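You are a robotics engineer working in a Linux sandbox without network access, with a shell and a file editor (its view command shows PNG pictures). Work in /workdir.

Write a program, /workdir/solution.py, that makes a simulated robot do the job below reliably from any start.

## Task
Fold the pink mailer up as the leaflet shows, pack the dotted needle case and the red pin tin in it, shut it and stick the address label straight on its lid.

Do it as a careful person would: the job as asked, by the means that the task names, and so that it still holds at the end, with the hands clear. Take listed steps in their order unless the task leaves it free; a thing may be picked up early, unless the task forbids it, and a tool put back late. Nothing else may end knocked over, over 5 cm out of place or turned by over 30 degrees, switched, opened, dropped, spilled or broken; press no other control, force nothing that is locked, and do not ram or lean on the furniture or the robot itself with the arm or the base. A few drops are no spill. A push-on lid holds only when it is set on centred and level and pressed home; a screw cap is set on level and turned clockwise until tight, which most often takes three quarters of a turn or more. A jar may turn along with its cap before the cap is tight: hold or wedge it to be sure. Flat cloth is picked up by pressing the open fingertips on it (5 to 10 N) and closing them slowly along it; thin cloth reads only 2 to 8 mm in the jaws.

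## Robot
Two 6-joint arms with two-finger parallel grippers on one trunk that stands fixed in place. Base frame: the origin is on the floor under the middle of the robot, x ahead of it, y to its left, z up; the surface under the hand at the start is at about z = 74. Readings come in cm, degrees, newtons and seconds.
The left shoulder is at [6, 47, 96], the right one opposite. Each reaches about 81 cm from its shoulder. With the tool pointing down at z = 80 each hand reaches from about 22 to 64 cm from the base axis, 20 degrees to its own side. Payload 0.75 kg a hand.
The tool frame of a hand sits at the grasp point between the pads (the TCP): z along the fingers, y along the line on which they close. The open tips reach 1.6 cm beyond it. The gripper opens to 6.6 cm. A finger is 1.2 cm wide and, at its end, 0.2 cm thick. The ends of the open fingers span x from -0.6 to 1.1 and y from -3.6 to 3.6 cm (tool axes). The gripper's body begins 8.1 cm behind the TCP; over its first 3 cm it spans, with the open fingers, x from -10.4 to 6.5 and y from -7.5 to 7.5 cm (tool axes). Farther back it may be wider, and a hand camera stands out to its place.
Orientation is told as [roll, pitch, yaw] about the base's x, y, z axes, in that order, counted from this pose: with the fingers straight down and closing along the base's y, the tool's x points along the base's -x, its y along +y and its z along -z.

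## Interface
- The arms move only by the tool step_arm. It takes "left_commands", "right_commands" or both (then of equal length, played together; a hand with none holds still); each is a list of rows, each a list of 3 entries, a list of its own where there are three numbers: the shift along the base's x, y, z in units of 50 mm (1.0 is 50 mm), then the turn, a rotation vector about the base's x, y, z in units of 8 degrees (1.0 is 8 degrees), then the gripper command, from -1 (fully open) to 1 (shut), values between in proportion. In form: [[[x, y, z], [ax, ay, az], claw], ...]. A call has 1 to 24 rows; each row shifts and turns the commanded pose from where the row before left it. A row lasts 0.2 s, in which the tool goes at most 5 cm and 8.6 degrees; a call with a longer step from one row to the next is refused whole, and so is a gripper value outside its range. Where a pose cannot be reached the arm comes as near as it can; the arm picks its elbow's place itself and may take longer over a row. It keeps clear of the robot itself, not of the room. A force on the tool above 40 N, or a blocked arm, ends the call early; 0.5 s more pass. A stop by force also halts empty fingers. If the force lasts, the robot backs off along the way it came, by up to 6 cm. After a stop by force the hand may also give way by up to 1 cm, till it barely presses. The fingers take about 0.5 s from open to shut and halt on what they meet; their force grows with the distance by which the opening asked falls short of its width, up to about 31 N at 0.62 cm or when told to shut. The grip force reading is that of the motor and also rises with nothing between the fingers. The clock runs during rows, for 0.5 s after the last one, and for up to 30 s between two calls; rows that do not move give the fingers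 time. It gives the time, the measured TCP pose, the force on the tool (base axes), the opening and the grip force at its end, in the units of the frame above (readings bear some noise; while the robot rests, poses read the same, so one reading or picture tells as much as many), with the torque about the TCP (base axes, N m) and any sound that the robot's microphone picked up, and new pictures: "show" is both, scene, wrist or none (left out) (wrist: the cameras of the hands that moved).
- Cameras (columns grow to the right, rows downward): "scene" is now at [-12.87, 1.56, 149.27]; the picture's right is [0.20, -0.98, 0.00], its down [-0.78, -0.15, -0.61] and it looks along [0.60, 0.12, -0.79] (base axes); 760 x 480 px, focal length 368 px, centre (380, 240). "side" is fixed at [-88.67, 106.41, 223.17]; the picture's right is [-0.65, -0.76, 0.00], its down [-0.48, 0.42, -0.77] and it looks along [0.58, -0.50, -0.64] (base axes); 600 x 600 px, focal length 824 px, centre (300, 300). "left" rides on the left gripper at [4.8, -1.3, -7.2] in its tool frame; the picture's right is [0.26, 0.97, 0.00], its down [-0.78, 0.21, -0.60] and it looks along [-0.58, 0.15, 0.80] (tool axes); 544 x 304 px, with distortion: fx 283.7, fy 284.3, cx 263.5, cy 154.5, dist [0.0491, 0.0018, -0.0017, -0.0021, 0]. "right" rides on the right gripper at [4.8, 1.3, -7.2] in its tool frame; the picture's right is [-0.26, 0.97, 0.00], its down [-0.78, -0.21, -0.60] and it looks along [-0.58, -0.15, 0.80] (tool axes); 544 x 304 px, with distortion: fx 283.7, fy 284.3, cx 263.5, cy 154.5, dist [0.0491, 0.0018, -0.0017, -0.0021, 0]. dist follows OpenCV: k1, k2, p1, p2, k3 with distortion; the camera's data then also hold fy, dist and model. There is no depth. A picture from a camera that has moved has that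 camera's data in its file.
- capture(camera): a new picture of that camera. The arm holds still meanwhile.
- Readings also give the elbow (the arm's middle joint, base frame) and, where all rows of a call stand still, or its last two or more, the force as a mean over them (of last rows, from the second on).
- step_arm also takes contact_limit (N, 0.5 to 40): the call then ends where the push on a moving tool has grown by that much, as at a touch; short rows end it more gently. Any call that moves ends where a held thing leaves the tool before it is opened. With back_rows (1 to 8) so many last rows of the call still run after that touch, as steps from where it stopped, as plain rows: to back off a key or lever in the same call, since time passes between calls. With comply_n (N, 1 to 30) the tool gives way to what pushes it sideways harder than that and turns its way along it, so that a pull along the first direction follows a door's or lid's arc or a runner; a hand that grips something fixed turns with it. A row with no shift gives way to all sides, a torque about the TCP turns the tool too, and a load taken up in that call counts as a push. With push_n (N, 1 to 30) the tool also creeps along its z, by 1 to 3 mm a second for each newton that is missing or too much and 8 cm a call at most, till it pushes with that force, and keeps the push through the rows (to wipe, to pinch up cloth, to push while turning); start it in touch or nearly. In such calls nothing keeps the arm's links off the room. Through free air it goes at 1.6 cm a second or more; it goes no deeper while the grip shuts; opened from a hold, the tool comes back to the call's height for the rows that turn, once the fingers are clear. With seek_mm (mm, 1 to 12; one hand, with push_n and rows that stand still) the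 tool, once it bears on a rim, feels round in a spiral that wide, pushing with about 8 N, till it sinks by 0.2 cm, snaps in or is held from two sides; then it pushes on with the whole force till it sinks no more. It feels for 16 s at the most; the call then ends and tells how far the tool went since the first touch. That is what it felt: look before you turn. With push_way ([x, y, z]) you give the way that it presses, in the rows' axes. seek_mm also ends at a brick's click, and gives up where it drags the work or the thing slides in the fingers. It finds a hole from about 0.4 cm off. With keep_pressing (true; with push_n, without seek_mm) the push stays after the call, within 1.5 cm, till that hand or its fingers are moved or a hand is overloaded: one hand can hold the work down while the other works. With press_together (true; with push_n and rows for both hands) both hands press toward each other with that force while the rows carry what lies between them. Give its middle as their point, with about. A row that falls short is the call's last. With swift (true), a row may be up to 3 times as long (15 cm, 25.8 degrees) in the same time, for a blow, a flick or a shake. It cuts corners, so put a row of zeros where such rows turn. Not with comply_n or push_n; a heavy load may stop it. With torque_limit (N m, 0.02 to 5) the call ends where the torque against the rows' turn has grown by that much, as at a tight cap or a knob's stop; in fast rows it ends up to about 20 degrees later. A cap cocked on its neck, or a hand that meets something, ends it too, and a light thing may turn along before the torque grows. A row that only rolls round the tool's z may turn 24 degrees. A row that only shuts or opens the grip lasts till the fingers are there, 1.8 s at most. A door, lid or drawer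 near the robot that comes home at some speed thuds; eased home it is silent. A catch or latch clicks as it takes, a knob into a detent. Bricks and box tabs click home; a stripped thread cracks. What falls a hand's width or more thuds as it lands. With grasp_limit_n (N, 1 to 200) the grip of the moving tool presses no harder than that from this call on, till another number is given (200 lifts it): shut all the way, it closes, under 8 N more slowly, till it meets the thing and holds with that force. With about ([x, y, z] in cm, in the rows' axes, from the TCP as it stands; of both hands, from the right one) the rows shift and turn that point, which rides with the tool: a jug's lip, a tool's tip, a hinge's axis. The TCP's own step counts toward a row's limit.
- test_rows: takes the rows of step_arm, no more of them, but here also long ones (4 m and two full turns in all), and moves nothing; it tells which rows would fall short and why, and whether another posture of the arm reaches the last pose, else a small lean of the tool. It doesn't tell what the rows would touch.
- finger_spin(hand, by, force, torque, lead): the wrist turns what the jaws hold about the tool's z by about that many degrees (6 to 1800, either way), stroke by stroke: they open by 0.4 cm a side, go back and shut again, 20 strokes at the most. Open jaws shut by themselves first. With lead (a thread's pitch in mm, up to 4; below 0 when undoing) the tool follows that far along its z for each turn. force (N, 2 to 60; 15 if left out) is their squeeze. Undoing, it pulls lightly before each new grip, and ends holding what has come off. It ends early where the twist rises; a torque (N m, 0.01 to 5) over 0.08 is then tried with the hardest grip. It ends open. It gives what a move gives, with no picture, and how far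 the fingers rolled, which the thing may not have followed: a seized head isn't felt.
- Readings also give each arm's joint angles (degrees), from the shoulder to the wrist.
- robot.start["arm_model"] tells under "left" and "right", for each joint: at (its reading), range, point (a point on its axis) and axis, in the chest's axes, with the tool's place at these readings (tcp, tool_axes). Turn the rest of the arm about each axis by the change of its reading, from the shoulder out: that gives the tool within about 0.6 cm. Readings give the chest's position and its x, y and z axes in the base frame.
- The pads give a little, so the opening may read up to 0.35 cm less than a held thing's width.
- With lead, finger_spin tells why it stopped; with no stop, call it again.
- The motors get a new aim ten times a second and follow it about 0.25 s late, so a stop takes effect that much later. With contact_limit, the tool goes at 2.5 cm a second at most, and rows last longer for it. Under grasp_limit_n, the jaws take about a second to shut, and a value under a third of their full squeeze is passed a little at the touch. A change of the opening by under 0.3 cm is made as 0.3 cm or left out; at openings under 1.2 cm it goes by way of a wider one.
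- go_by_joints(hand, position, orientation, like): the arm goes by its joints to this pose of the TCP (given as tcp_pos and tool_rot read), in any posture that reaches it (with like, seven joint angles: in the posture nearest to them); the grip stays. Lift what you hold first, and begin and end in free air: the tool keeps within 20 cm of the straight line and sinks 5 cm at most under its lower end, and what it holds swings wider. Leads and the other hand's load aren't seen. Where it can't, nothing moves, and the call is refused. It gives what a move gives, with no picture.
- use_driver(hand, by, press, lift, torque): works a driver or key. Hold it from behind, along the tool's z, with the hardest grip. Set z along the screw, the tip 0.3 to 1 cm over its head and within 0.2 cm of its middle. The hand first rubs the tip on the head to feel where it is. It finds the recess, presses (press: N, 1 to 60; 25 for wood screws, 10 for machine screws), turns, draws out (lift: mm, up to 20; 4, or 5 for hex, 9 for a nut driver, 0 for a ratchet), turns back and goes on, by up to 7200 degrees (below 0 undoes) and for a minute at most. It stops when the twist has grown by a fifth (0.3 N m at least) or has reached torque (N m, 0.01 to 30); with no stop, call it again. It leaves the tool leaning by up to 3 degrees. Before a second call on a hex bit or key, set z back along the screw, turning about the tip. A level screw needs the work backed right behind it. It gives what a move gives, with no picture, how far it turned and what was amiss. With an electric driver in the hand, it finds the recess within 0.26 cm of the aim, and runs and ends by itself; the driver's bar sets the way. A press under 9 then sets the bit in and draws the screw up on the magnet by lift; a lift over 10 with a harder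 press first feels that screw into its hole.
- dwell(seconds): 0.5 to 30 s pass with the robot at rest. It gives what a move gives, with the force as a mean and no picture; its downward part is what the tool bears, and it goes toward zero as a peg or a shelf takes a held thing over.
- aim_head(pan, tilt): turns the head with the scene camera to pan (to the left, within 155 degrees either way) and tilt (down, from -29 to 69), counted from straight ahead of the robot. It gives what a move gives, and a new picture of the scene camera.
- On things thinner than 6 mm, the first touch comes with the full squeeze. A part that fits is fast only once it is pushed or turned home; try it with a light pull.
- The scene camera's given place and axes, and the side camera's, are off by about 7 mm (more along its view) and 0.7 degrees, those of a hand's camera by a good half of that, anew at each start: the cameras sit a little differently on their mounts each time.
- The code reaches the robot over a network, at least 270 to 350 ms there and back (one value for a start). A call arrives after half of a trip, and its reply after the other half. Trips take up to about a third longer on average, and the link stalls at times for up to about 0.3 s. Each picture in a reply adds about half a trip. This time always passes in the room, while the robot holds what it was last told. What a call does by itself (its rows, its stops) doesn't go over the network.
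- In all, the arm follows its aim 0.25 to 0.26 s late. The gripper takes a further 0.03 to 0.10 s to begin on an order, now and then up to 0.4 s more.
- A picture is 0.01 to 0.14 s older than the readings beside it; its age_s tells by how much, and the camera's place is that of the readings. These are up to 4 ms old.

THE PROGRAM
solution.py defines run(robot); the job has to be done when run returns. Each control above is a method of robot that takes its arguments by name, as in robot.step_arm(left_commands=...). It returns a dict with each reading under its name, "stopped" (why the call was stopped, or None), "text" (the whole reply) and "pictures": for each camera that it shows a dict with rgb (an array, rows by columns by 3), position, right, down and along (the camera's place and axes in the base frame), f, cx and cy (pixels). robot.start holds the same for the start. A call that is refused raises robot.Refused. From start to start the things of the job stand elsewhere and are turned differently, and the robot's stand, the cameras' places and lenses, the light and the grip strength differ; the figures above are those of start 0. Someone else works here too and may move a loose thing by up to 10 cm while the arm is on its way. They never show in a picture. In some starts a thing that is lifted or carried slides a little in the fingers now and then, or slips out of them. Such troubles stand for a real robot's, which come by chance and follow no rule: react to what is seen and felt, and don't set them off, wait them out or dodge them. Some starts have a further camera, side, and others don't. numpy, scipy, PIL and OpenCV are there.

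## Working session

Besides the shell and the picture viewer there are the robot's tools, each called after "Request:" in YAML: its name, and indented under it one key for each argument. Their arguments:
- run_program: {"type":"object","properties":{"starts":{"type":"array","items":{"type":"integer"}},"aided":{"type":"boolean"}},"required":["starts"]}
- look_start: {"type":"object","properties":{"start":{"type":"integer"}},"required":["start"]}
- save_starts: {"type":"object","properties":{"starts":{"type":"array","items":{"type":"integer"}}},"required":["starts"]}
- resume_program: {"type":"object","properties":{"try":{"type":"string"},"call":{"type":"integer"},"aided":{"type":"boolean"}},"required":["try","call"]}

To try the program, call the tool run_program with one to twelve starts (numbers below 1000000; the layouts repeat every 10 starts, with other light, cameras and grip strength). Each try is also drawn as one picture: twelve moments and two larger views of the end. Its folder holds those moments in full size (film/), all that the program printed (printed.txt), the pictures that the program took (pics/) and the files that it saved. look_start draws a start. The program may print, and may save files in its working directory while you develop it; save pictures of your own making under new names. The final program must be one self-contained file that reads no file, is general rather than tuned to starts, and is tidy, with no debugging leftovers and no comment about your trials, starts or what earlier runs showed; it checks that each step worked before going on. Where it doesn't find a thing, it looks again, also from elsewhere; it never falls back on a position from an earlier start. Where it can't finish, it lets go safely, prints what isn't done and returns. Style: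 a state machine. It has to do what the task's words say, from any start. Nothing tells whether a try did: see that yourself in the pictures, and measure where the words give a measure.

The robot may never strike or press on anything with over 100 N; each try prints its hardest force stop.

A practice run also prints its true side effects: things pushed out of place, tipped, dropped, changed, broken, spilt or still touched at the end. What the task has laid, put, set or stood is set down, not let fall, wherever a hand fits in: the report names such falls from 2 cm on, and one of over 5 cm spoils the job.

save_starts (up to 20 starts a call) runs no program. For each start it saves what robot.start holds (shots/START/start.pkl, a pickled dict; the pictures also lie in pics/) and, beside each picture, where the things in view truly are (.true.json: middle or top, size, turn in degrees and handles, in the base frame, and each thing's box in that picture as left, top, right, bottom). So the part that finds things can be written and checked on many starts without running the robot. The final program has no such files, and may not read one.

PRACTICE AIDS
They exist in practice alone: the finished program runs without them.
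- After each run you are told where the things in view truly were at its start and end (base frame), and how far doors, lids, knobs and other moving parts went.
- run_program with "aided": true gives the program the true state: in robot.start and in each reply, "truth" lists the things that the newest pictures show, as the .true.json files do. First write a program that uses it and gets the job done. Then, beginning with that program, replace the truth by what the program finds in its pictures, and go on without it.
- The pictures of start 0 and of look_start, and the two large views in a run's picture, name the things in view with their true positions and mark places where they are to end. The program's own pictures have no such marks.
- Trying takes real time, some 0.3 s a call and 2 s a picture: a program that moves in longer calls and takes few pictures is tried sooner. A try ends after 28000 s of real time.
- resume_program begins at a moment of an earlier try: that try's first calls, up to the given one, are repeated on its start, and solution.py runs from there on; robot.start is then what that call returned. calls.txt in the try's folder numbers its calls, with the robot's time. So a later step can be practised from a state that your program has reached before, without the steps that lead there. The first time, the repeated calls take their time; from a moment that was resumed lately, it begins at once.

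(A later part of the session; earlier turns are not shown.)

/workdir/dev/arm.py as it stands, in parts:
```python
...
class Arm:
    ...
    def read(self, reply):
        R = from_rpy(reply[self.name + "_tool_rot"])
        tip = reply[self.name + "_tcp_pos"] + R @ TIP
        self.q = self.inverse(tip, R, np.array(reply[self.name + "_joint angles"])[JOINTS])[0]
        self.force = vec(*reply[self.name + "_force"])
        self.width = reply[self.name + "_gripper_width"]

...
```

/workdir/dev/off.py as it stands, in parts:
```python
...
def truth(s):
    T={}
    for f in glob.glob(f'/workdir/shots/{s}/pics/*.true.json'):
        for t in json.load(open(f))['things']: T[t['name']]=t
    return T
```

```bash
cd /workdir; cat dev/geo.py dev/arm.py
```

```text
import re

import cv2
import numpy as np
from scipy import ndimage
from scipy.optimize import least_squares

HANDS = ("left", "right")
X, Y, Z = np.eye(3)
DOWN = np.diag([-1.0, 1.0, -1.0])       # tool axes at roll = pitch = yaw = 0
TIP = np.array([0.3, 0.0, 1.6])         # middle of the fingertips in the tool frame, cm
GAPE = 6.6                              # widest opening of the jaws, cm
OPEN, SHUT = -1.0, 1.0


# ---------------------------------------------------------------- geometry

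def vec(*parts):
    return np.array(parts, float)


def unit(v):
    return np.asarray(v, float) / np.linalg.norm(v)


def turn(rotvec):
    """Rotation matrix of a rotation vector in degrees."""
    return cv2.Rodrigues(np.radians(np.asarray(rotvec, float)))[0]


def rotvec(R):
    """Rotation vector, in degrees, of a rotation matrix."""
    w = vec(R[2, 1] - R[1, 2], R[0, 2] - R[2, 0], R[1, 0] - R[0, 1]) / 2
    s, c = np.linalg.norm(w), (np.trace(R) - 1) / 2
    if s < 1e-6:
        return np.degrees(w if c > 0 else cv2.Rodrigues(R)[0].ravel())
    return np.degrees(w / s * np.arctan2(s, c))


def from_rpy(rpy):
    return turn(Z * rpy[2]) @ turn(Y * rpy[1]) @ turn(X * rpy[0]) @ DOWN


def to_rpy(R):
    M = R @ DOWN.T
    return np.degrees([np.arctan2(M[2, 1], M[2, 2]), -np.arcsin(M[2, 0]), np.arctan2(M[1, 0], M[0, 0])])


def aim(z, x):
    """Tool axes with the fingers along z and the hand camera on the side of x."""
    z = unit(z)
    x = unit(x - z * (x @ z))
    return np.column_stack([x, np.cross(z, x), z])


def orthonormal(M):
    U, _, Vt = np.linalg.svd(np.asarray(M, float))
    return U @ Vt


def wrap(angle):
    return (angle + 180) % 360 - 180


def sin(angle):
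    return np.sin(np.radians(angle))


def cos(angle):
    return np.cos(np.radians(angle))


def jaws(width):
    """Gripper command for an opening in cm."""
    return float(np.clip(1 - 2 * width / GAPE, -1, 1))


# -------------------------------------------------------------------- arms

JOINTS = [0, 1, 3, 4, 5, 6]                             # the joints that move
PLAY = vec(0.14, 0.78, 0.43, 0.2, 0.2, 0.16)            # lag by friction, degrees
STIFFNESS = vec(1.2, 4.6, 4.0, 0.8, 1.5, 0.2)           # N m per degree


class Arm:
    """One arm: its kinematics, its last reading and what it has been told.

    Poses are those of the point between the fingertips. The joints truly
    stand at their readings plus `offset`, which the hand camera measures.
    """

    def __init__(self, name, start):
        model, chest = start["arm_model"][name], vec(*start["chest position"])
        self.name = name
        self.side = 1 if name == "left" else -1
        self.zero = np.array(model["at"])[JOINTS]
        self.limits = np.array(model["range"])[JOINTS]
        self.points = np.array(model["point"])[JOINTS] + chest
        self.axes = np.array([unit(a) for a in np.array(model["axis"])[JOINTS]])
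        self.home_R = orthonormal(np.array(model["tool_axes"]).T)
        self.home_tip = model["tcp"] + chest + self.home_R @ TIP
        self.offset = np.zeros(6)
        self.read(start)
        self.grip = jaws(self.width)
        self.goal, self.told, self.lead = self.q.copy(), self.q.copy(), np.zeros(6)
        self.push, self.trust = np.zeros(3), 0.0

    def forward(self, q):
        """Fingertip place, tool axes and Jacobian (per degree) at these angles."""
        R, t, points, axes = np.eye(3), np.zeros(3), [], []
        for point, axis, angle in zip(self.points, self.axes, q - self.zero):
            points.append(R @ point + t)
            axes.append(R @ axis)
            Q = turn(axis * angle)
            t, R = t + R @ (point - Q @ point), R @ Q
        tip, axes = R @ self.home_tip + t, np.array(axes)
        return tip, R @ self.home_R, np.vstack([np.radians(np.cross(axes, tip - points).T), axes.T])

    def inverse(self, tip, R, q):
        """Angles near q for a pose, and by how much they miss it."""
        for _ in range(40):
            at, axes, J = self.forward(q)
            miss = np.r_[tip - at, rotvec(R @ axes.T)]
            if np.abs(miss).max() < 3e-3:
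                break
            step = np.linalg.solve(J.T @ J + 1e-4 * np.eye(6), J.T @ miss)
            q = np.clip(q + step * min(1, 15 / np.abs(step).max()), *self.limits.T)
        return q, np.abs(miss).max()

    def read(self, reply):
        R = from_rpy(reply[self.name + "_tool_rot"])
        tip = reply[self.name + "_tcp_pos"] + R @ TIP
        self.q = self.inverse(tip, R, np.array(reply[self.name + "_joint angles"])[JOINTS])[0]
        self.force = vec(*reply[self.name + "_force"])
        self.width = reply[self.name + "_gripper_width"]

    def pose(self, q=None):
        return self.forward((self.q if q is None else q) + self.offset)[:2]

    @property
    def tip(self):
        return self.pose()[0]

    @property
    def aimed(self):
        return self.pose(self.goal)

    def solve(self, tip, R, near):
        q, miss = self.inverse(tip, R, near + self.offset)
        return q - self.offset, miss

    def posture(self, tip, R):
        """Angles for a pose with the elbow up and the wrist least twisted, and their miss."""
        waist = self.side * np.degrees(np.arctan2(self.points[0][1] - tip[1], tip[0] - self.points[0][0]))
        found = [self.solve(tip, R, vec(waist, 35, 80, 0, 70, roll)) for roll in (-110, 0, 110)]
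        return min(found, key=lambda option: option[1] + 1e-4 * np.abs(option[0][3:]).sum())

    def swing_to(self, tip, R):
        """Waypoints on a straight line to a pose, the wrist turning the way that its joints allow."""
        start, q = self.aimed[0], self.posture(tip, R)[0]
        parts = int(np.ceil(np.abs(q - self.goal).max() / 30 + 1e-6))
        return [Way(start + (tip - start) * k / parts, self.pose(self.goal + (q - self.goal) * k / parts)[1])
                for k in range(1, parts + 1)]

    def tcp(self, q):
        tip, R, _ = self.forward(q)
        return tip - R @ TIP, R

    def bracing(self, q, push):
        """Joint offsets with which the tool exerts this force."""
        return np.degrees(self.forward(q)[2][:3].T @ push) / 100 / STIFFNESS


class Way:
    """A waypoint; what is left out stays. `push`, a force to exert there, ends when the hand moves on."""

    def __init__(self, tip=None, R=None, grip=None, push=None, rows=1):
        self.tip, self.R, self.grip, self.push, self.rows = tip, R, grip, push, rows


class Body:
    """Plays waypoints on both arms, leading each joint by its friction lag."""

    def __init__(self, robot):
        self.robot = robot
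        self.left, self.right = self.arms = [Arm(name, robot.start) for name in HANDS]
        self.reply = robot.start

    def other(self, arm):
        return self.right if arm is self.left else self.left

    def note(self, reply):
        self.reply = reply
        for arm in self.arms:
            arm.read(reply)
        return reply

    @staticmethod
    def spread(paths, step, swing):
        """Cuts lists of waypoints into rows that run together."""
        rows = {arm: [] for arm in paths}
        last = {arm: (*arm.aimed, arm.grip, arm.push) for arm in paths}
        longest = max(len(ways) for ways in paths.values())
        for ways in zip(*(ways + [Way()] * (longest - len(ways)) for ways in paths.values())):
            legs, count = {}, 1
            for arm, way in zip(paths, ways):
                tip, R, grip, push = last[arm]
                last[arm] = (tip if way.tip is None else way.tip, R if way.R is None else way.R,
                             grip if way.grip is None else way.grip,
                             push * (way.tip is None) if way.push is None else way.push)
                push = push * (way.tip is None or way.push is not None)
                legs[arm] = tip, last[arm][0] - tip, R, rotvec(last[arm][1] @ R.T), push
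                count = max(count, way.rows, np.linalg.norm(legs[arm][1]) / step, np.linalg.norm(legs[arm][3]) / swing)
            count = int(np.ceil(count - 0.01))
            for arm, (tip, shift, R, twist, push) in legs.items():
                rows[arm] += [(tip + shift * k, turn(twist * k) @ R, last[arm][2], push + (last[arm][3] - push) * k)
                              for k in np.arange(1, count + 1) / count]
        return rows

    def move(self, paths, step=3.0, swing=6.0, free=True, leading=20, **options):
        """Runs {arm: [Way, ...]}; False where the robot stopped short."""
        plans = {}
        for arm, rows in self.spread(paths, step, swing).items():
            goal, lead, plans[arm] = arm.goal, arm.lead, []
            braced = goal + arm.bracing(goal, arm.push)
            for tip, R, grip, push in rows:
                goal, before = arm.solve(tip, R, goal)[0], braced
                braced = goal + arm.bracing(goal, push)
                lead = np.clip(lead + leading * (braced - before), -PLAY, PLAY)
                plans[arm].append((braced + lead, grip, goal, lead, push))
        plans = self.limit_steps(plans)
        count = len(next(iter(plans.values())))
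        for first in range(0, count, 24):
            if not self.send({arm: plan[first:first + 24] for arm, plan in plans.items()}, options):
                return False
        for arm in paths if free else ():
            if not arm.push.any():
                arm.told = arm.told + (1 - arm.trust) * (arm.q - arm.goal)
                arm.trust = 0.6
        return True

    @staticmethod
    def limit_steps(plans):
        """Splits rows that the leads have made longer than a row may be."""
        split = {arm: [] for arm in plans}
        for entries in zip(*plans.values()):
            before = {arm: split[arm][-1][0] if split[arm] else arm.told for arm in plans}
            parts = 1
            for arm, entry in zip(plans, entries):
                (p0, R0), (p1, R1) = arm.tcp(before[arm]), arm.tcp(entry[0])
                parts = max(parts, np.linalg.norm(p1 - p0) / 4.7, np.linalg.norm(rotvec(R1 @ R0.T)) / 8.2)
            parts = int(np.ceil(parts))
            for arm, (told, *rest) in zip(plans, entries):
                split[arm] += [(before[arm] + (told - before[arm]) * k / parts, *rest) for k in range(1, parts + 1)]
        return split

    def send(self, plans, options):
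        commands, poses = {}, {}
        for arm, plan in plans.items():
            poses[arm] = [arm.tcp(q) for q in [arm.told] + [entry[0] for entry in plan]]
            commands[arm.name + "_commands"] = [
                [((p1 - p0) / 5).tolist(), (rotvec(R1 @ R0.T) / 8).tolist(), float(entry[1])]
                for (p0, R0), (p1, R1), entry in zip(poses[arm], poses[arm][1:], plan)]
        reply = self.note(self.robot.step_arm(**commands, **options))
        short = reply["stopped"] or "out of reach" in reply["text"]
        row = re.search(r"in row (\d+).*row's line", reply["stopped"] or "")
        for arm, plan in plans.items():
            k = min(int(row.group(1)), len(plan)) if row else len(plan)
            arm.told, arm.grip, arm.goal, arm.lead, arm.push = plan[k - 1]
            if row:
                (p0, _), (p1, R) = poses[arm][k - 1:k + 1]
                way = (p1 - p0) / max(np.linalg.norm(p1 - p0), 1e-6)
                p1 = p1 + way * ((arm.tcp(arm.q)[0] - p1) @ way)
                arm.told = arm.inverse(p1 + R @ TIP, R, arm.q)[0]
            elif short:
                arm.told = arm.q.copy()
            if short:
                arm.goal, arm.lead, arm.push = arm.q.copy(), np.clip(arm.told - arm.q, -PLAY, PLAY), np.zeros(3)
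            if short or "push_n" in options:
                arm.trust = 0.0
        for arm in self.arms if short else ():
            if arm not in plans:
                arm.goal, arm.told, arm.lead, arm.push = arm.q.copy(), arm.q.copy(), np.zeros(6), np.zeros(3)
        return not short

    def grip(self, arm, grip, limit=None):
        """Works the jaws alone and waits for them."""
        options = {} if limit is None else {"grasp_limit_n": limit}
        arm.grip = grip
        self.note(self.robot.step_arm(**{arm.name + "_commands": [[[0, 0, 0], [0, 0, 0], grip]]}, **options))

    def go(self, arm, *ways, **options):
        return self.move({arm: list(ways)}, **options)

    def touch(self, arm, shift, limit=4.0):
        """Moves slowly until the hand meets something; True if it did."""
        return not self.go(arm, Way(arm.aimed[0] + shift), step=0.3, free=False, leading=0, contact_limit=limit)
```

```bash
cd /workdir; cat dev/model.py dev/base.py dev/dbg.py
```

```text
# ------------------------------------------------------------------ mailer
# Card coordinates, cm: u along the base's long side, v towards the lid.

SKIN = 0.14                             # half the card's thickness
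HALF_U, HALF_V = 8.3, 5.15              # the base, from its middle to the creases
WALL, EAR_U, EAR, LID, TUCK = 5.46, 7.95, 4.72, 9.88, 4.82
RIM_U, INNER_U, FLAP_U, WING_U, WING = 13.85, 14.52, 19.69, 7.25, 4.49


def blank_panels():
    """name: (parent, a point of the crease, the way out from it, outline)."""
    def whole(half):
        return half + [(-u, v) for u, v in half[::-1]]

    def strip(u0, v0, u1, v1):
        return [(u0, -v0), (u1, -v1), (u1, v1), (u0, v0)]

    panels = {
        "base": (None, (0, 0), (0, 1), whole([(8.3, -5.15), (8.3, 5.15)])),
        "front": ("base", (0, -5.15), (0, -1), whole([(7.95, -5.15), (7.95, -10.6), (1.15, -10.6), (0.6, -9.65)])),
        "back": ("base", (0, 5.15), (0, 1), whole([(7.95, 5.15), (7.95, 10.62)])),
        "lid": ("back", (0, 10.62), (0, 1), whole([(7.25, 10.62), (7.25, 20.5)])),
        "tuck": ("lid", (0, 20.5), (0, 1), whole([(6.72, 20.5), (6.7, 23.58), (6.03, 24.75), (4.9, 25.32)])),
    }
    ear = [(7.95, 5.42), (12.67, 5.42), (12.68, 8.8), (10.17, 10.27), (7.95, 10.4)]
    wing = [(7.25, 10.75), (9.03, 11.47), (10.52, 13.04), (11.73, 15.0), (11.74, 18.27), (7.25, 19.85)]
    for s in (1, -1):
        for kind, parent, u, outline in (
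                ("outer", "base", HALF_U, strip(HALF_U, 5.3, RIM_U, 5.3)),
                ("rim", ("outer", s), RIM_U, strip(RIM_U, 4.9, INNER_U, 4.87)),
                ("inner", ("rim", s), INNER_U, strip(INNER_U, 4.87, FLAP_U, 4.58)),
                ("front ear", "front", EAR_U, [(u, -v) for u, v in ear]),
                ("back ear", "back", EAR_U, ear),
                ("wing", "lid", WING_U, wing)):
            panels[kind, s] = (parent, (s * u, 0), (s, 0), [(s * a, b) for a, b in outline])
    return panels


PANELS = blank_panels()
NAMES = list(PANELS)
CREASES = NAMES[1:]


def inside_outline(outline, point):
    return cv2.pointPolygonTest(np.float32(outline), (float(point[0]), float(point[1])), False) > 0


def edge_samples():
    """Points along all panel edges: panel, place, outward normal, and if it is a cut."""
    rows = []
    for k, name in enumerate(NAMES):
        outline = np.array(PANELS[name][3], float)
        kin = [p[3] for other, p in PANELS.items() if name == p[0] or other == PANELS[name][0]]
        for a, b in zip(outline, np.roll(outline, -1, axis=0)):
            length = np.linalg.norm(b - a)
            normal = vec(b[1] - a[1], a[0] - b[0]) / length
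            normal *= -1 if inside_outline(outline, (a + b) / 2 + 0.05 * normal) else 1
            for along in np.linspace(0.3, length - 0.3, int(length / 0.45)) if length > 1 else ():
                point = a + (b - a) * along / length
                rows.append((k, *point, 0, *normal, 0, not any(inside_outline(o, point + 0.05 * normal) for o in kin)))
    rows = np.array(rows, float)
    return rows[:, 0].astype(int), rows[:, 1:4], rows[:, 4:7], rows[:, 7] > 0


def panel_chart():
    """Which panel lies at each point of the flat blank, 20 cells to the cm."""
    chart = np.full((760, 840), -1, np.int16)
    for k, name in enumerate(NAMES):
        cv2.fillPoly(chart, [np.round((np.array(PANELS[name][3]) + (21, 12)) * 20).astype(np.int32)], k)
    return chart


EDGE_PANEL, EDGE_POINT, EDGE_NORMAL, EDGE_CUT = edge_samples()
CHART = panel_chart()


class Mailer:
    """The mailer in one shape: place and yaw of its base, and its crease angles."""

    def __init__(self, place, yaw, angles):
        self.place, self.yaw, self.angle = np.array(place, float), float(yaw), dict(zip(CREASES, angles))
        self.R = turn(Z * yaw)
        self.u, self.v = self.R[:, 0], self.R[:, 1]
        self.frames, self.hinges, self.chains = {"base": (self.R, self.place)}, {}, {"base": []}
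        for name in CREASES:
            parent, point, out, _ = PANELS[name]
            (R, t), point, axis = self.frames[parent], vec(*point, 0), np.cross(vec(*out, 0), Z)
            Q = turn(axis * self.angle[name])
            self.frames[name] = R @ Q, t + R @ (point - Q @ point)
            self.hinges[name] = R @ point + t, R @ axis
            self.chains[name] = self.chains[parent] + [name]

    def bent(self, angles):
        return Mailer(self.place, self.yaw, [angles.get(name, self.angle[name]) for name in CREASES])

    def at(self, u, v, z=0.0, panel="base"):
        """Where a point given in card coordinates is."""
        R, t = self.frames[panel]
        return R @ vec(u, v, z) + t

    def way(self, u, v, z):
        """A direction given in the base's axes."""
        return self.R @ vec(u, v, z)

    def local(self, point):
        return (point - self.place) @ self.R

    def edges(self):
        """Edge samples in the room: place, outward normal, normal of the face."""
        R = np.array([self.frames[name][0] for name in NAMES])[EDGE_PANEL]
        t = np.array([self.frames[name][1] for name in NAMES])[EDGE_PANEL]
        return np.einsum("nij,nj->ni", R, EDGE_POINT) + t, np.einsum("nij,nj->ni", R, EDGE_NORMAL), R[:, :, 2]

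    def cast(self, origin, rays):
        """How far along each ray the first panel lies (inf for none), and which it is."""
        depth, panel = np.full(rays.shape[:-1], np.inf), np.full(rays.shape[:-1], -1)
        for k, name in enumerate(NAMES):
            R, t = self.frames[name]
            start, way = (origin - t) @ R, rays @ R
            far = (np.copysign(SKIN, start[2]) - start[2]) / np.where(np.abs(way[..., 2]) < 1e-6, 1e-6, way[..., 2])
            column = np.clip((start[0] + far * way[..., 0] + 21) * 20 + 0.5, 0, 839).astype(int)
            row = np.clip((start[1] + far * way[..., 1] + 12) * 20 + 0.5, 0, 759).astype(int)
            hit = (CHART[row, column] == k) & (far > 0) & (far < depth)
            depth[hit], panel[hit] = far[hit], k
        return depth, panel

# --------------------------------------------------------------------- job

class Failed(Exception):
    """A step did not work and cannot be mended."""


def leaning(up, x):
    """Tool axes for a hand that stands along `up` from its fingertips."""
    return aim(-np.asarray(up, float), x)


def gaze(arm, target, R, distance):
    """Where the fingertips go for the hand camera to have the target between them."""
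    return target - distance * R @ vec(-0.45, 0.13 * arm.side, 0.88)


class Base(Body):
    def __init__(self, robot):
        super().__init__(robot)
        self.belief = Belief(self.arms)

    @property
    def box(self):
        return self.belief.box

    def report(self, *words):
        pass

    def view(self, name):
        """The newest picture of a camera, taken now if the last move gave none."""
        picture = self.reply.get("pictures", {}).get(name)
        if picture is None:
            picture = self.robot.capture(camera=name)["pictures"][name]
        view = View(name, picture, {arm.name: arm for arm in self.arms}.get(name))
        view.correct(self.belief.state)
        return view

    def rest_pose(self, arm):
        return vec(33, 27 * arm.side, 97), leaning(Z, -X)

    def travel(self, poses, grip=None, **options):
        """Takes hands to {arm: (tip, R)} on straight lines and lets them settle."""
        paths = {arm: arm.swing_to(*pose) + [Way(rows=1)] for arm, pose in poses.items()}
        for ways in paths.values():
            ways[0].grip = grip
        return self.move(paths, step=4.5, swing=8, **options)

    def survey(self):
        self.travel({arm: self.rest_pose(arm) for arm in self.arms}, OPEN)
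        self.note(self.robot.aim_head(pan=0, tilt=52))
        print("head", self.belief.search(self.view("scene")), self.belief.state[POSE])

    def calibrate(self):
        place = self.box.place
        for lean, x, out in ((vec(0, 0.5, 1), -X, 4), (vec(-0.1, 0.1, 1), Y, 13), (vec(0.1, 0.2, 1), X, 11),
                             (vec(0.35, 0.6, 1), Y, 6), (vec(-0.3, -0.1, 1), -X, 12)):
            poses = {}
            for arm in self.arms:
                mirror = vec(1, arm.side, 1)
                R = leaning(lean * mirror, x * mirror)
                tip = gaze(arm, place + (2, out * arm.side, 0), R, 14)
                poses[arm] = vec(tip[0], arm.side * max(arm.side * tip[1], 12 + arm.side * place[1]), max(tip[2], 86)), R
            self.travel(poses, show="wrist")
            for arm in self.arms:
                share = self.belief.observe(self.view(arm.name), 60)
                self.report(arm.name, round(share, 2))
ARM_MODEL={'left': {'at': [42.39, 14.3, 0.0, 82.33, 0.0, 84.36, 42.16], 'range': [[-175.0, 175.0], [-104.0, 70.0], [0.0, 0.0], [2.0, 178.0], [-175.0, 175.0], [-105.0, 126.0], [-175.0, 175.0]], 'point': [[6.0, 47.0, -4.8], [6.0, 47.0, 0.0], [6.0, 47.0, 0.0], [15.73, 38.11, 27.6], [30.41, 24.72, 25.29], [37.74, 18.02, 24.14], [37.61, 18.15, 13.66]], 'axis': [[0.0, 0.0, -1.0], [0.6742, 0.7386, 0.0], [0.0, 0.0, 0.0], [0.6742, 0.7386, 0.0], [-0.7336, 0.6697, 0.1155], [0.6742, 0.7386, 0.0], [0.0128, -0.0117, 0.9999]], 'slides': [False, False, False, False, False, False, False], 'tcp': [37.49, 18.26, 4.16], 'tool_axes': [[-0.9999, 0.0032, 0.0121], [0.0033, 0.9999, 0.0116], [-0.012, 0.0117, -0.9999]]}, 'right': {'at': [51.75, 15.18, 0.0, 77.61, 0.17, 88.13, 51.47], 'range': [[-175.0, 175.0], [-104.0, 70.0], [0.0, 0.0], [2.0, 178.0], [-175.0, 175.0],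 [-105.0, 126.0], [-175.0, 175.0]], 'point': [[6.0, -47.0, -4.81], [6.0, -47.0, 0.0], [6.0, -47.0, 0.0], [14.42, -36.32, 27.39], [26.79, -20.63, 26.42], [32.97, -12.79, 25.93], [32.84, -12.9, 15.46]], 'axis': [[0.0, 0.0, 1.0], [-0.7853, 0.6191, 0.0], [0.0, 0.0, 0.0], [-0.7853, 0.6191, 0.0], [0.6184, 0.7844, -0.0487], [-0.7852, 0.6192, 0.003], [-0.0123, -0.0108, -0.9999]], 'slides': [False, False, False, False, False, False, False], 'tcp': [32.73, -13.0, 5.96], 'tool_axes': [[-0.9999, -0.0038, 0.0116], [-0.004, 0.9999, -0.0107], [-0.0115, -0.0108, -0.9999]]}}
import time,pickle
np.set_printoptions(precision=2,suppress=True,linewidth=200)
LOG=[];T={}
KNOWN={'t','taken','chest position','chest axes','head pan, tilt'}|{h+'_'+k for h in HANDS for k in ['tcp_pos','tool_rot','force','wrist_torque','gripper_width','gripper_force','joint angles','elbow']}
class Spy:
    def __init__(s,r): s.r=r; s.start=dict(r.start); print('model' if 'arm_model' in s.start else 'nomodel',end=' '); s.start.setdefault('arm_model',ARM_MODEL); s.Refused=r.Refused; s.log('start',r.start,{})
    def log(s,n,r,k):
        T['now']=set()
        for t in r.get('truth') or []: T[t['name']]=t; T['now'].add(t['name'])
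        LOG.append({a:(v if a!='pictures' else {c:{a:b for a,b in p.items() if a!='rgb'} for c,p in v.items()}) for a,v in r.items()}); LOG[-1].update(real=time.time(),call=n,args=k)
        for l in r['text'].split('\n'):
            if l.split(':')[0] in KNOWN or any(w in l for w in('joints allow','mean force','still pressing','changed by as much','stops so far')): continue
            print('   !',len(LOG)-1,l[:200])
        return r
    def __getattr__(s,n): return lambda **k:s.log(n,getattr(s.r,n)(**k),k)
def tstate():
    if 'pink mailer' not in T: return ''
    m=T['pink mailer']; ab=lambda n:''.join(w[0] for w in n.split()[2:]).upper()
    return f"M{m['centre']}{m['yaw']:.0f}/{m['tilt']} "+' '.join(f"{ab(n)}={T[n]['now']:.0f}" for n in sorted(T['now']) if 'now' in T[n] and abs(T[n]['now'])>1.5)
def tframe():
    m=T['pink mailer']; c=vec(*m['centre']); c[2]=74.9; y=m['yaw']
    return c,vec(cos(y),sin(y),0),vec(-sin(y),cos(y),0)
def run(robot):
    import sys,traceback
    old=sys.stdout; sys.stdout=open('out.txt','w'); t0=time.time()
    try: main(Spy(robot))
    except Exception: traceback.print_exc(file=sys.stdout)
    finally:
        print('real',round(time.time()-t0)); sys.stdout.close(); sys.stdout=old
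        pickle.dump(LOG,open('log.pkl','wb'))
```

```bash
cd /workdir; cat dev/sight.py
```

```text
# ------------------------------------------------------------------- sight

# What the open fingers cover in the left hand's picture; the right is its mirror image.
FINGER_MASK = ([(-20, 50), (186, 52), (186, 112), (82, 310), (-20, 310)],
               [(334, 142), (352, 96), (550, 190), (550, 310), (366, 310)])

# Parts of the state that the pictures correct.
JOINT = {"left": np.arange(0, 6), "right": np.arange(12, 18)}
MOUNT = {"left": np.arange(6, 12), "right": np.arange(18, 24), "scene": np.arange(24, 30)}
POSE, SHAKE = np.arange(30, 34), np.arange(34, 40)
CREASE = {name: 40 + k for k, name in enumerate(CREASES)}


def pinkness(rgb):
    """High on pink card; about zero on grey, white, wood and strong red."""
    r, g, b = cv2.GaussianBlur(np.float32(rgb), (0, 0), 0.9).transpose(2, 0, 1)
    return np.clip(r - g - 1.5 * np.clip(g - b - 0.06 * r, 0, None) - 4 * np.clip(0.52 * r - g, 0, None), 0, None)


def lookup(image, pixels):
    flat = np.float32(pixels).reshape(-1, 2)
    return ndimage.map_coordinates(image, flat.T[::-1], order=1, mode="nearest").reshape(pixels.shape[:-1])


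class View:
    """A picture, with the camera's pose as read and as corrected."""

    def __init__(self, name, picture, arm=None):
        self.name, self.arm, self.rgb = name, arm, np.asarray(picture["rgb"])
        self.focal = vec(picture["f"], picture.get("fy", picture["f"]))
        self.middle = vec(picture["cx"], picture["cy"])
        self.dist = np.array(picture.get("dist", np.zeros(5)), float)
        self.size = vec(*self.rgb.shape[1::-1])
        self.place = vec(*picture["position"])
        self.R = orthonormal([picture["right"], picture["down"], picture["along"]]).T
        self.q = None if arm is None else arm.q.copy()
        tip, R = (np.zeros(3), np.eye(3)) if arm is None else arm.forward(self.q)[:2]
        self.mount = (self.place - tip) @ R, R.T @ self.R
        self.clear = np.zeros(self.rgb.shape[:2], np.float32)
        self.clear[3:-3, 3:-3] = 1
        for outline in FINGER_MASK if arm else ():
            mirrored = [(x if arm.side > 0 else 530 - x, y) for x, y in outline]
            cv2.fillPoly(self.clear, [np.int32([(-50 if x < 0 else 600 if x > 530 else x, y) for x, y in mirrored])], 0)
        pink = pinkness(self.rgb)
        strong = pink[pink > 24]
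        self.pink = np.clip(pink / (np.median(strong) if strong.size > 500 else 50), 0, 1.3)

    def correct(self, state):
        """Puts the camera where the state says that it truly was."""
        if self.arm is None:
            self.tip, self.tool = np.zeros(3), np.eye(3)
        else:
            self.tip, self.tool, self.jacobian = self.arm.forward(self.q + state[JOINT[self.name]])
        error = state[MOUNT[self.name]] + state[SHAKE]
        self.place = self.tip + self.tool @ (self.mount[0] + error[:3])
        self.R = self.tool @ turn(error[3:]) @ self.mount[1]

    def project(self, points):
        seen = (points - self.place) @ self.R
        x, y = np.moveaxis(seen[..., :2] / np.maximum(seen[..., 2:], 1e-2), -1, 0)
        k1, k2, p1, p2, _ = self.dist
        r2 = np.minimum(x * x + y * y, 4)
        k = 1 + r2 * (k1 + r2 * k2)
        return np.stack([x * k + 2 * p1 * x * y + p2 * (r2 + 2 * x * x),
                         y * k + 2 * p2 * x * y + p1 * (r2 + 2 * y * y)], -1) * self.focal + self.middle

    def rays(self, pixels):
        plain = (np.asarray(pixels, float) - self.middle) / self.focal
        plain = cv2.undistortPoints(plain.reshape(-1, 1, 2), np.eye(3), self.dist).reshape(plain.shape)
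        rays = np.concatenate([plain, np.ones_like(plain[..., :1])], -1) @ self.R.T
        return rays / np.linalg.norm(rays, axis=-1, keepdims=True)

    def on_plane(self, pixels, height):
        rays = self.rays(pixels)
        return self.place + rays * (height - self.place[2]) / np.minimum(rays[..., 2:], -1e-3)

    def outline(self, box, panels=None):
        """The mailer's edges that should show: samples, places, pixels and normals in the picture."""
        points, out, face = box.edges()
        index = np.arange(len(points)) if panels is None else np.flatnonzero(np.isin(EDGE_PANEL, panels))
        points, out, face = points[index], out[index], face[index]
        sight = points - self.place
        sight /= np.linalg.norm(sight, axis=1, keepdims=True)
        facing = (face * sight).sum(1)
        points = points - SKIN * np.sign(facing)[:, None] * face + 0.1 * ~EDGE_CUT[index, None] * out
        pixels = self.project(points)
        along = self.project(points + 0.05 * np.cross(face, out)) - pixels
        normals = along[:, ::-1] * (1, -1) / (np.linalg.norm(along, axis=1, keepdims=True) + 1e-9)
        normals *= np.sign(((self.project(points + 0.05 * out) - pixels) * normals).sum(1))[:, None]
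        good = (lookup(self.clear, pixels) > 0.9) & (np.abs(facing) > 0.2) & ((points - self.place) @ self.R[:, 2] > 4)
        if not good.any():
            return index[good], points[good], pixels[good], normals[good]
        index, points, pixels, normals, out, sight = (a[good] for a in (index, points, pixels, normals, out, sight))
        _, panel = box.cast(self.place, self.rays(pixels + np.multiply.outer([-2.5, 3], normals)))
        band = EDGE_CUT[index] & ((out * sight).sum(1) < -0.3) & (self.arm is not None)
        good = (panel[0] == EDGE_PANEL[index]) & ((panel[1] < 0) | band)
        return index[good], points[good], pixels[good], normals[good]

    def steps(self, pixels, normals, shifts):
        """By how much the pink falls off across each edge, at these shifts along its normal."""
        at = pixels[:, None] + normals[:, None] * np.asarray(shifts, float)[:, None]
        before, after = (lookup(self.pink, at + normals[:, None] * d) for d in (-1.25, 1.25))
        return (before - after) * (before > 0.3) * (lookup(self.clear, at) > 0.9)

    def agreement(self, box, panels=None):
        """Of the edges that should show: how many do, and how many there are."""
        _, _, pixels, normals = self.outline(box, panels)
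        return int((self.steps(pixels, normals, (-2, -1, 0, 1, 2)).max(1) > 0.15).sum()), len(pixels)

    def silhouette(self, box, cell):
        image = np.zeros(np.ceil(self.size[::-1] / cell).astype(int), np.float32)
        for name, (_, _, _, outline) in PANELS.items():
            corners = np.array([box.at(u, v, 0, name) for u, v in outline])
            rim = np.concatenate([np.linspace(a, b, 5) for a, b in zip(corners, np.roll(corners, -1, axis=0))])
            pixels = np.clip((self.project(rim) + 0.5) / cell - 0.5, -2000, 2000)
            cv2.fillPoly(image, [np.int32(pixels * 8)], 1, shift=3)
        return image

    def match(self, box, reach, cell):
        """The shift in pixels, up to reach, at which the mailer covers the pink best, and its score."""
        shape = self.silhouette(box, cell)
        ring = cv2.dilate(shape, np.ones((9, 9))) - shape
        seen = cv2.resize((2 * np.clip(2 * self.pink - 0.4, 0, 1) - 1) * self.clear, shape.shape[::-1],
                          interpolation=cv2.INTER_AREA)
        pad = int(reach / cell)
        score = cv2.matchTemplate(np.pad(seen, pad), shape - ring, cv2.TM_CCORR) / max((shape + ring).sum(), 1)
        row, column = np.unravel_index(score.argmax(), score.shape)
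        return vec(column - pad, row - pad) * cell, float(score.max())


class Belief:
    """Kalman filter over the arms' and cameras' errors and the mailer's pose and creases."""

    def __init__(self, arms):
        self.arms = arms
        self.state = np.zeros(40 + len(CREASES))
        self.state[POSE] = 36, 0, 75, -90
        sigma = np.full(len(self.state), 0.3)
        for hand in HANDS:
            sigma[JOINT[hand]], sigma[MOUNT[hand]] = (1, 1, 1, 2.5, 2.5, 2.5), (0.4, 0.3, 0.4, 0.4, 0.4, 0.4)
        sigma[MOUNT["scene"]], sigma[POSE] = (0.7, 0.7, 0.9, 0.6, 0.6, 0.6), (3, 3, 0.5, 5)
        self.cover = np.diag(sigma ** 2)

    @staticmethod
    def shape(state):
        return Mailer(state[POSE[:3]], state[POSE[3]], state[40:])

    @property
    def box(self):
        return self.shape(self.state)

    def assume(self, index, value, sigma):
        self.state[index] = value
        self.cover[index, :] = self.cover[:, index] = 0
        self.cover[index, index] = np.square(sigma)

    def loosen(self, shift, twist):
        """The mailer may have moved by about this much."""
        self.cover[POSE, POSE] += np.square([shift, shift, 0, twist])

    def sigma(self, name):
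        return float(np.sqrt(self.cover[CREASE[name], CREASE[name]]))

    @staticmethod
    def slopes(view, box, index, points, normals):
        """How far each part of the state moves each edge in the picture."""
        pixels = view.project(points)
        slope = np.stack([((view.project(points + 0.01 * e) - pixels) * normals).sum(1) for e in np.eye(3)], 1) / 0.01
        H = np.zeros((len(points), 40 + len(CREASES)))

        def torque(about):
            return np.radians(np.cross(points - about, slope))

        H[:, MOUNT[view.name]] = H[:, SHAKE] = -np.hstack([slope @ view.tool, torque(view.place) @ view.tool])
        if view.arm is not None:
            H[:, JOINT[view.name]] = -np.hstack([slope, torque(view.tip)]) @ view.jacobian
        H[:, POSE] = np.column_stack([slope, torque(box.place) @ Z])
        for name, (point, axis) in box.hinges.items():
            carried = np.array([name in box.chains[other] for other in NAMES])[EDGE_PANEL[index]]
            H[:, CREASE[name]] = carried * (torque(point) @ axis)
        return H

    def fit(self, view, state, reaches):
        """Pulls the state onto the edges in a picture; gives it with its covariance."""
        prior = np.linalg.inv(self.cover)
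        total = prior
        for reach in reaches:
            view.correct(state)
            box = self.shape(state)
            index, points, pixels, normals = view.outline(box)
            shifts = np.arange(-reach, reach + 0.1, 0.5)
            steps = view.steps(pixels, normals, shifts)
            peak = (steps >= np.roll(steps, 1, 1)) & (steps > np.roll(steps, -1, 1)) & (steps > 0.13)
            peak[:, [0, -1]] = False
            found = peak.any(1)
            if found.sum() < 12:
                break
            best = (peak * np.minimum(steps, 0.45) / (1 + (shifts / reach) ** 2)).argmax(1)[found]
            a, b, c = (steps[found][np.arange(len(best)), best + d] for d in (-1, 0, 1))
            miss = shifts[best] + 0.25 * (a - c) / (a - 2 * b + c - 1e-9)
            H = self.slopes(view, box, index[found], points[found], normals[found])
            step = np.zeros(len(state))
            for width in (reach, reach / 2, reach / 3, reach / 4):
                weight = 1 / (1 + ((miss - H @ step) / max(width, 1)) ** 2) ** 2 / (1 + reach / 4) ** 2
                total = prior + H.T @ (weight[:, None] * H)
                step = np.linalg.solve(total, H.T @ (weight * miss) + prior @ (self.state - state))
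            state = state + step
        view.correct(state)
        return state, np.linalg.inv(total)

    def shifted(self, view, state, shift):
        """The likeliest state in which the mailer appears shifted by so many pixels."""
        box = self.shape(state)
        index, points, _, _ = view.outline(box)
        if len(index) < 12:
            return state
        H = np.array([self.slopes(view, box, index, points, np.tile(e, (len(index), 1))).mean(0) for e in np.eye(2)])
        return state + self.cover @ H.T @ np.linalg.solve(H @ self.cover @ H.T + 4 * np.eye(2), shift)

    def sweep(self, view, state, name):
        """The angle of one crease at which its panels fit the picture best."""
        box = self.shape(state)
        panels = [k for k, other in enumerate(NAMES) if name in box.chains[other]]
        expected, sigma = self.state[CREASE[name]], self.sigma(name)

        def score(angle):
            _, _, pixels, normals = view.outline(box.bent({name: angle}), panels)
            strength = np.clip(view.steps(pixels, normals, (-2, 0, 2)).max(1), 0, 0.3) / 0.3
            return (strength - 0.35).sum() - ((angle - expected) / sigma) ** 2

        return max(np.arange(max(expected - 3 * sigma, -6), min(expected + 3 * sigma, 175), 2.0), key=score)

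    def observe(self, view, reach=0):
        """Takes in a picture of the mailer; gives the share of its edges that agree."""
        self.assume(SHAKE, 0, (0.06, 0.06, 0.06, 0.1, 0.1, 0.1) if view.arm else 0.02)
        state = self.state.copy()
        view.correct(state)
        if reach:
            state = self.shifted(view, state, view.match(self.shape(state), reach, 4 if view.arm else 2)[0])
            state, _ = self.fit(view, state, (20, 14, 10, 7) if view.arm else (8, 6))
        for name in CREASES:
            if self.sigma(name) > 4:
                state[CREASE[name]] = self.sweep(view, state, name)
        state, cover = self.fit(view, state, (7, 5, 4, 3, 3) if view.arm else (4, 3, 2, 2))
        agree, count = view.agreement(self.shape(state))
        share = agree / max(count, 40)
        if share > 0.55:
            self.state, self.cover = state, cover
            for arm in self.arms:
                arm.offset = state[JOINT[arm.name]]
        return share

    def search(self, view):
        """Finds the mailer, in the shape that it is taken to have, anywhere in the head's picture."""
        view.correct(self.state)
        state = self.state.copy()
        for span, step in ((180, 10), (9, 3)):
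            tries = []
            for yaw in state[POSE[3]] + np.arange(-span, span, step):
                box = Mailer(state[POSE[:3]], yaw, state[40:])
                shift, score = view.match(box, 120, 2)
                tries.append((score, yaw, *view.on_plane(view.project(box.place) + shift, box.place[2])[:2]))
            _, yaw, x, y = max(tries)
            state[POSE[[0, 1, 3]]] = x, y, wrap(yaw)
        self.assume(POSE[[0, 1, 3]], state[POSE[[0, 1, 3]]], (2, 2, 5))
        return self.observe(view, 12)
```

```bash
cd /workdir; cat dev/e20.py dev/hull.py dev/off.py dev/build.py dev/o.sh dev/mont.py; ls runs | tail -20; ls start0/pics
```

```text
TN={("back ear",1):'right back ear',("back ear",-1):'left back ear',("front ear",1):'right front ear',("front ear",-1):'left front ear',"front":"front wall"}
def main(robot):
    b=Base(robot); L,R=b.arms; s=which(robot.r)
    b.survey(); b.calibrate()
    seq=iter({7:[(6,4,1),(30,4,1),(15,9,1),(15,4,0)],9:[(30,9,1),(6,9,1),(45,4,1),(15,4,1)],5:[(15,9,0),(45,9,1),(30,4,0),(6,4,0)]}[s])
    jobs=[(("front ear",1),12.68,-7.7,(1,0)),(("front ear",-1),-12.68,-7.7,(-1,0)),(("back ear",1),12.68,7.0,(1,0)),(("back ear",-1),-12.68,7.0,(-1,0))]
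    for (name,eu,ev,o) in jobs:
        tilt,jaw,fb=next(seq)
        box=b.box; side=np.sign(eu); arm=R if side>0 else L; oth=b.other(arm); out=box.way(*o,0); along=box.v if o[0] else box.u
        Rr=leaning(Z*cos(tilt)+out*sin(tilt),-along); y=Rr[:,1]*np.sign(Rr[:,1]@out)
        hold=box.at(-5*side,ev,SKIN); Rh=leaning(Z*cos(25)-out*sin(25),out)
        edge=box.at(eu,ev,-SKIN); p=edge+.7*out-3.3*y
        b.move({a:[Way(a.aimed[0]+Z*max(0,84-a.tip[2]))] for a in b.arms})
        b.travel({oth:(hold+3*Z,Rh),arm:(p+3*Z,Rr)},OPEN); oth.grip=SHUT
        b.move({oth:[Way(hold,rows=3),Way(push=-22*Z,rows=2)],arm:[Way(p+.5*Z,rows=3)]},grasp_limit_n=200)
        F=np.array([out,along,Z])
        def ft():
            tip,A=arm.pose(); return F@(tip+A[:,1]*np.sign(A[:,1]@out)*arm.width/2-edge)
        a0=p+.5*Z-1.3*out
        b.go(arm,Way(rows=5),Way(a0,rows=11),Way(rows=2),free=False,push_n=3,push_way=[0,0,-1])
        b.grip(arm,SHUT,jaw); t0=ft(); print(name,(tilt,jaw,fb),t0,F@arm.force,arm.width)
        ang=lambda:T['pink mailer '+TN[name]]['now']; best=0; line=[]
        for k in range(30):
            f=F@arm.force; d=.25*Z if ang()<20 else .4*Z
            if arm.width<3: d=d-.35*out
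            b.go(arm,Way(arm.aimed[0]+d+fb*np.clip(.07*f[1],-.3,.3)*along,rows=2),free=False,leading=0)
            t=ft(); a=ang(); f=F@arm.force; best=max(best,a)
            if t[2]-t0[2]>.05 or a>.5: line.append(f"{a:.0f}:{t[2]-t0[2]-4.73*sin(a):.2f},{t[0]-t0[0]+4.73*(1-cos(a)):.2f},{t[1]-t0[1]:.1f}|{f[0]:.0f},{f[1]:.0f}")
            if a<best-3 or t[2]-t0[2]-4.73*sin(a)>.7 or a>55: break
        print('  ',' '.join(line),'w',arm.width)
        b.move({oth:[Way(rows=3),Way(hold+3*Z)],arm:[Way(arm.tip+2*out+1*Z,grip=OPEN,rows=3),Way(arm.tip+5*out+5*Z)]},grasp_limit_n=200)
def hand_points(width,side):
    """points on the hand, relative to the fingertips' middle, tool axes"""
    P=[]
    for d in np.arange(0,9.1,1.0):
        hx=min(0.6+0.33*d,2.9); ty=min(0.2+0.24*d,2.0)
        P+=[(x*hx-0.3*d/8,s*(width/2+t*ty),-d) for x in (-1,1) for s in (-1,1) for t in (0,1)]
    P+=[(x-.3,y,-d) for x in (-2.8,0,2.8) for y in np.linspace(-7.5,7.5,9) for d in (9.7,12)]
    P+=[(x-.3,y-1.3*side,-d) for x in (3.5,5,6.5) for y in (-1,1) for d in (8.3,10.3)]
    P+=[(x-.3,y,-d) for x,d in ((-10.4,12.3),(-8.5,11.5),(-6.5,13.4),(-9.5,14.5),(-5.8,15.5),(-4.5,14)) for y in (-2.1,2.1)]
    P+=[(x,y,-d) for x in (-2.5,2.5) for y in (-2.8,2.8) for d in (14,17,20,23)]
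    return np.array(P)
# offline helpers
import sys,pickle,json,glob,time; sys.path.insert(0,'/workdir/dev')
for _f in 'geo arm model sight'.split(): exec(open(f'/workdir/dev/{_f}.py').read())
from PIL import Image
np.set_printoptions(precision=2,suppress=True,linewidth=200)
def load(path):
    p=json.load(open(path+'.json')); p['rgb']=np.array(Image.open(path+'.png').convert('RGB')); return p
def overlay(view,box,g=0.7):
    im=(255*(view.rgb/255)**g).astype(np.uint8).copy(); _,_,px,n=view.outline(box); ok=view.steps(px,n,(-2,-1,0,1,2)).max(1)>.15 if len(px) else []
    for p,o in zip(px,ok): cv2.circle(im,tuple(np.int32(p*8)),8,(0,255,0) if o else (0,0,255),-1,cv2.LINE_AA,3)
    if view.arm:
        for y in (-3.3,3.3):
            for x in (-.5,.5): cv2.circle(im,tuple(np.int32(view.project(view.tip+view.tool@vec(x,y,0))*8)),16,(255,255,0),-1,cv2.LINE_AA,3)
        im=im[::-1,::-1].copy()
    else:
        c=np.int32(view.project(box.place)); x0=int(np.clip(c[0]-136,0,760-272)); y0=int(np.clip(c[1]-90,0,480-152)); im=cv2.resize(im[y0:y0+152,x0:x0+272],(544,304))
    return im
def sheet(ims,cols=2,f='/workdir/tmp/a.png'):
    ims=list(ims)+[0*ims[0]]*(-len(ims)%cols); Image.fromarray(np.vstack([np.hstack(ims[i:i+cols]) for i in range(0,len(ims),cols)])).save(f)
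def truth(s):
    T={}
    for f in glob.glob(f'/workdir/shots/{s}/pics/*.true.json'):
        for t in json.load(open(f))['things']: T[t['name']]=t
    return T
import sys,glob,pickle,os,json
tab=json.load(open('dev/starts.json')) if os.path.exists('dev/starts.json') else {}
for f in glob.glob('shots/*/start.pkl'):
    s=f.split('/')[1]
    if s not in tab:
        d=pickle.load(open(f,'rb')); tab[s]=[d['pictures']['scene']['f'],d['head pan, tilt'][0]]
json.dump(tab,open('dev/starts.json','w'))
src=''.join(open('dev/'+f).read()+'\n' for f in sys.argv[1:])
src+='STARTS='+repr({int(k):v for k,v in tab.items()})+'''
def which(robot):
    try: k=(robot.start['pictures']['scene']['f'],robot.start['head pan, tilt'][0])
    except Exception: return -1
    return min(STARTS,key=lambda s:abs(STARTS[s][0]-k[0])+abs(STARTS[s][1]-k[1]))
'''
open('solution.py','w').write(src); compile(src,'s','exec')
#!/bin/bash
# newest run's outputs
n=$(ls runs | tail -1 | cut -d_ -f1); for d in runs/${1:-$n}_*; do echo "== $d"; cut -c1-${W:-200} $d/out.txt; done; date
import sys,glob,os
from PIL import Image, ImageDraw
# usage: mont.py cols gamma [crop=l,t,r,b] [scale=s] files...
cols=int(sys.argv[1]); g=float(sys.argv[2]); crop=None; sc=1; fs=[]
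for a in sys.argv[3:]:
    if a.startswith('crop='): crop=tuple(map(int,a[5:].split(',')))
    elif a.startswith('scale='): sc=float(a[6:])
    else: fs.append((a,crop,sc))
ims=[]
for f,crop,sc in fs:
    im=Image.open(f).convert('RGB')
    if crop: im=im.crop(crop)
    if 'left' in f or 'right' in f: im=im.rotate(180)
    im=im.resize((int(im.width*sc),int(im.height*sc)),Image.LANCZOS).point(lambda v:int(255*(v/255)**g))
    ImageDraw.Draw(im).text((2,2),f.replace('runs/','').replace('pics/','').replace('.png',''),fill='yellow'); ims.append(im)
w=max(i.width for i in ims);h=max(i.height for i in ims)
W=Image.new('RGB',(w*cols,h*((len(ims)+cols-1)//cols)))
for i,im in enumerate(ims): W.paste(im,(w*(i%cols),h*(i//cols)))
W.save('tmp/a.png'); print(W.size)
020_start17
021_start17
022_start19
022_start29
022_start9
023_start19
023_start29
023_start9
024_start5
024_start7
024_start9
025_start5
025_start7
025_start9
026_start5
026_start7
026_start9
027_start5
027_start7
027_start9
000_left.json
000_left.png
000_right.json
000_right.png
000_scene.json
000_scene.png
000_side.json
000_side.png
```

View /workdir/start0/pics/000_scene.png

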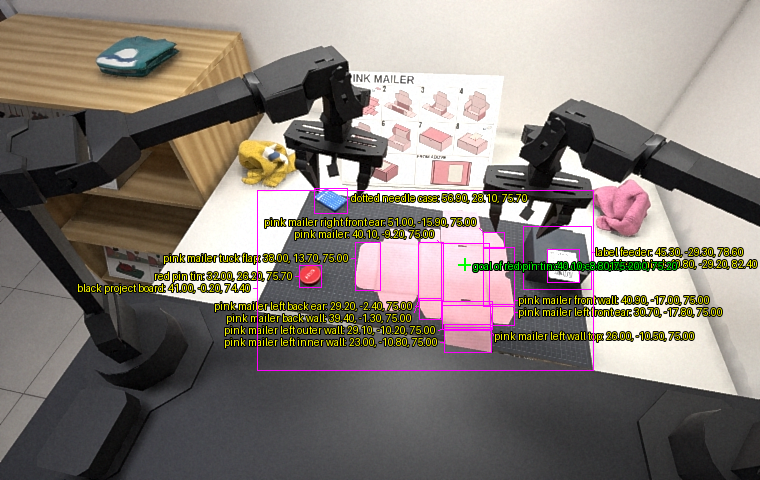

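```bash
cd /workdir; python3 - <<'E'
exec(open('dev/off.py').read())
T=truth(7)
for n,t in T.items():
    if 'mailer' in n and not any(w in n for w in('front wall','lid','inside','right wall top','right back ear')): continue
    print(json.dumps(t)[:420])
E
for i in 3 4 5 6 7 8 9 10 11 12 13 14; do echo "-- e$i: $(grep -h '#' dev/e$i.py | head -3 | cut -c1-150 | tr '\n' ' ')"; done; grep -l -i drag dev/e*.py; ls runs | cut -d_ -f1 | uniq -c | tr '\n' ' '
```

```text
{"name": "dotted needle case", "centre": [54.7, 28.7, 75.7], "size": [8.0, 5.2, 1.6], "yaw": 35.0, "tilt": 0, "foot_top_z": [74.9, 76.5], "box": [283, 138, 333, 191]}
{"name": "pink mailer inside", "top": [35.1, 1.0, 75.2], "size": [12.2, 7.6], "yaw": -95.0}
{"name": "red pin tin", "centre": [31.1, 30.2, 75.7], "size": [5.0, 5.0, 1.6], "yaw": 161.0, "tilt": 0, "foot_top_z": [74.9, 76.5], "box": [377, -4, 421, 8]}
{"name": "address label", "centre": [40.8, -32.6, 82.4], "size": [6.0, 7.5, 0.0], "yaw": -91.0, "tilt": 0, "foot_top_z": [82.4, 82.5]}
{"name": "pink mailer right wall top", "centre": [33.5, -13.1, 75.0], "moves": "turns", "axis": [-1.0, 0.08, 0.0], "pivot": [33.6, -12.8, 75.0], "now": -0.0, "shut_open": [90.0, 0.0]}
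{"name": "pink mailer right back ear", "centre": [41.6, -9.8, 75.0], "handles": [[41.1, -11.5, 75.0]], "moves": "turns", "axis": [-1.0, 0.08, 0.0], "pivot": [42.0, -7.6, 75.0], "now": 0.0, "shut_open": [90.0, 0.0], "box": [-28, -11, 2, 21]}
{"name": "black project board", "centre": [40.9, -3.6, 74.4], "size": [72.0, 37.0, 0.9], "yaw": -91.0, "tilt": 0, "foot_top_z": [74.0, 74.9], "box": [-28, -11, 410, 195]}
-- e3: 
-- e4: 
-- e5: 
-- e6: 
-- e7: 
-- e8: 
-- e9: 
-- e10: 
-- e11: 
-- e12: 
-- e13: 
-- e14: 
dev/e7.py
      1 002       1 003       1 004       2 005       2 006       4 008       4 009       6 010       1 011       1 012       1 013       1 014       1 015       1 016       1 017       1 018       1 019       1 020       1 021       3 022       3 023       3 024       3 025       3 026       3 027 
```

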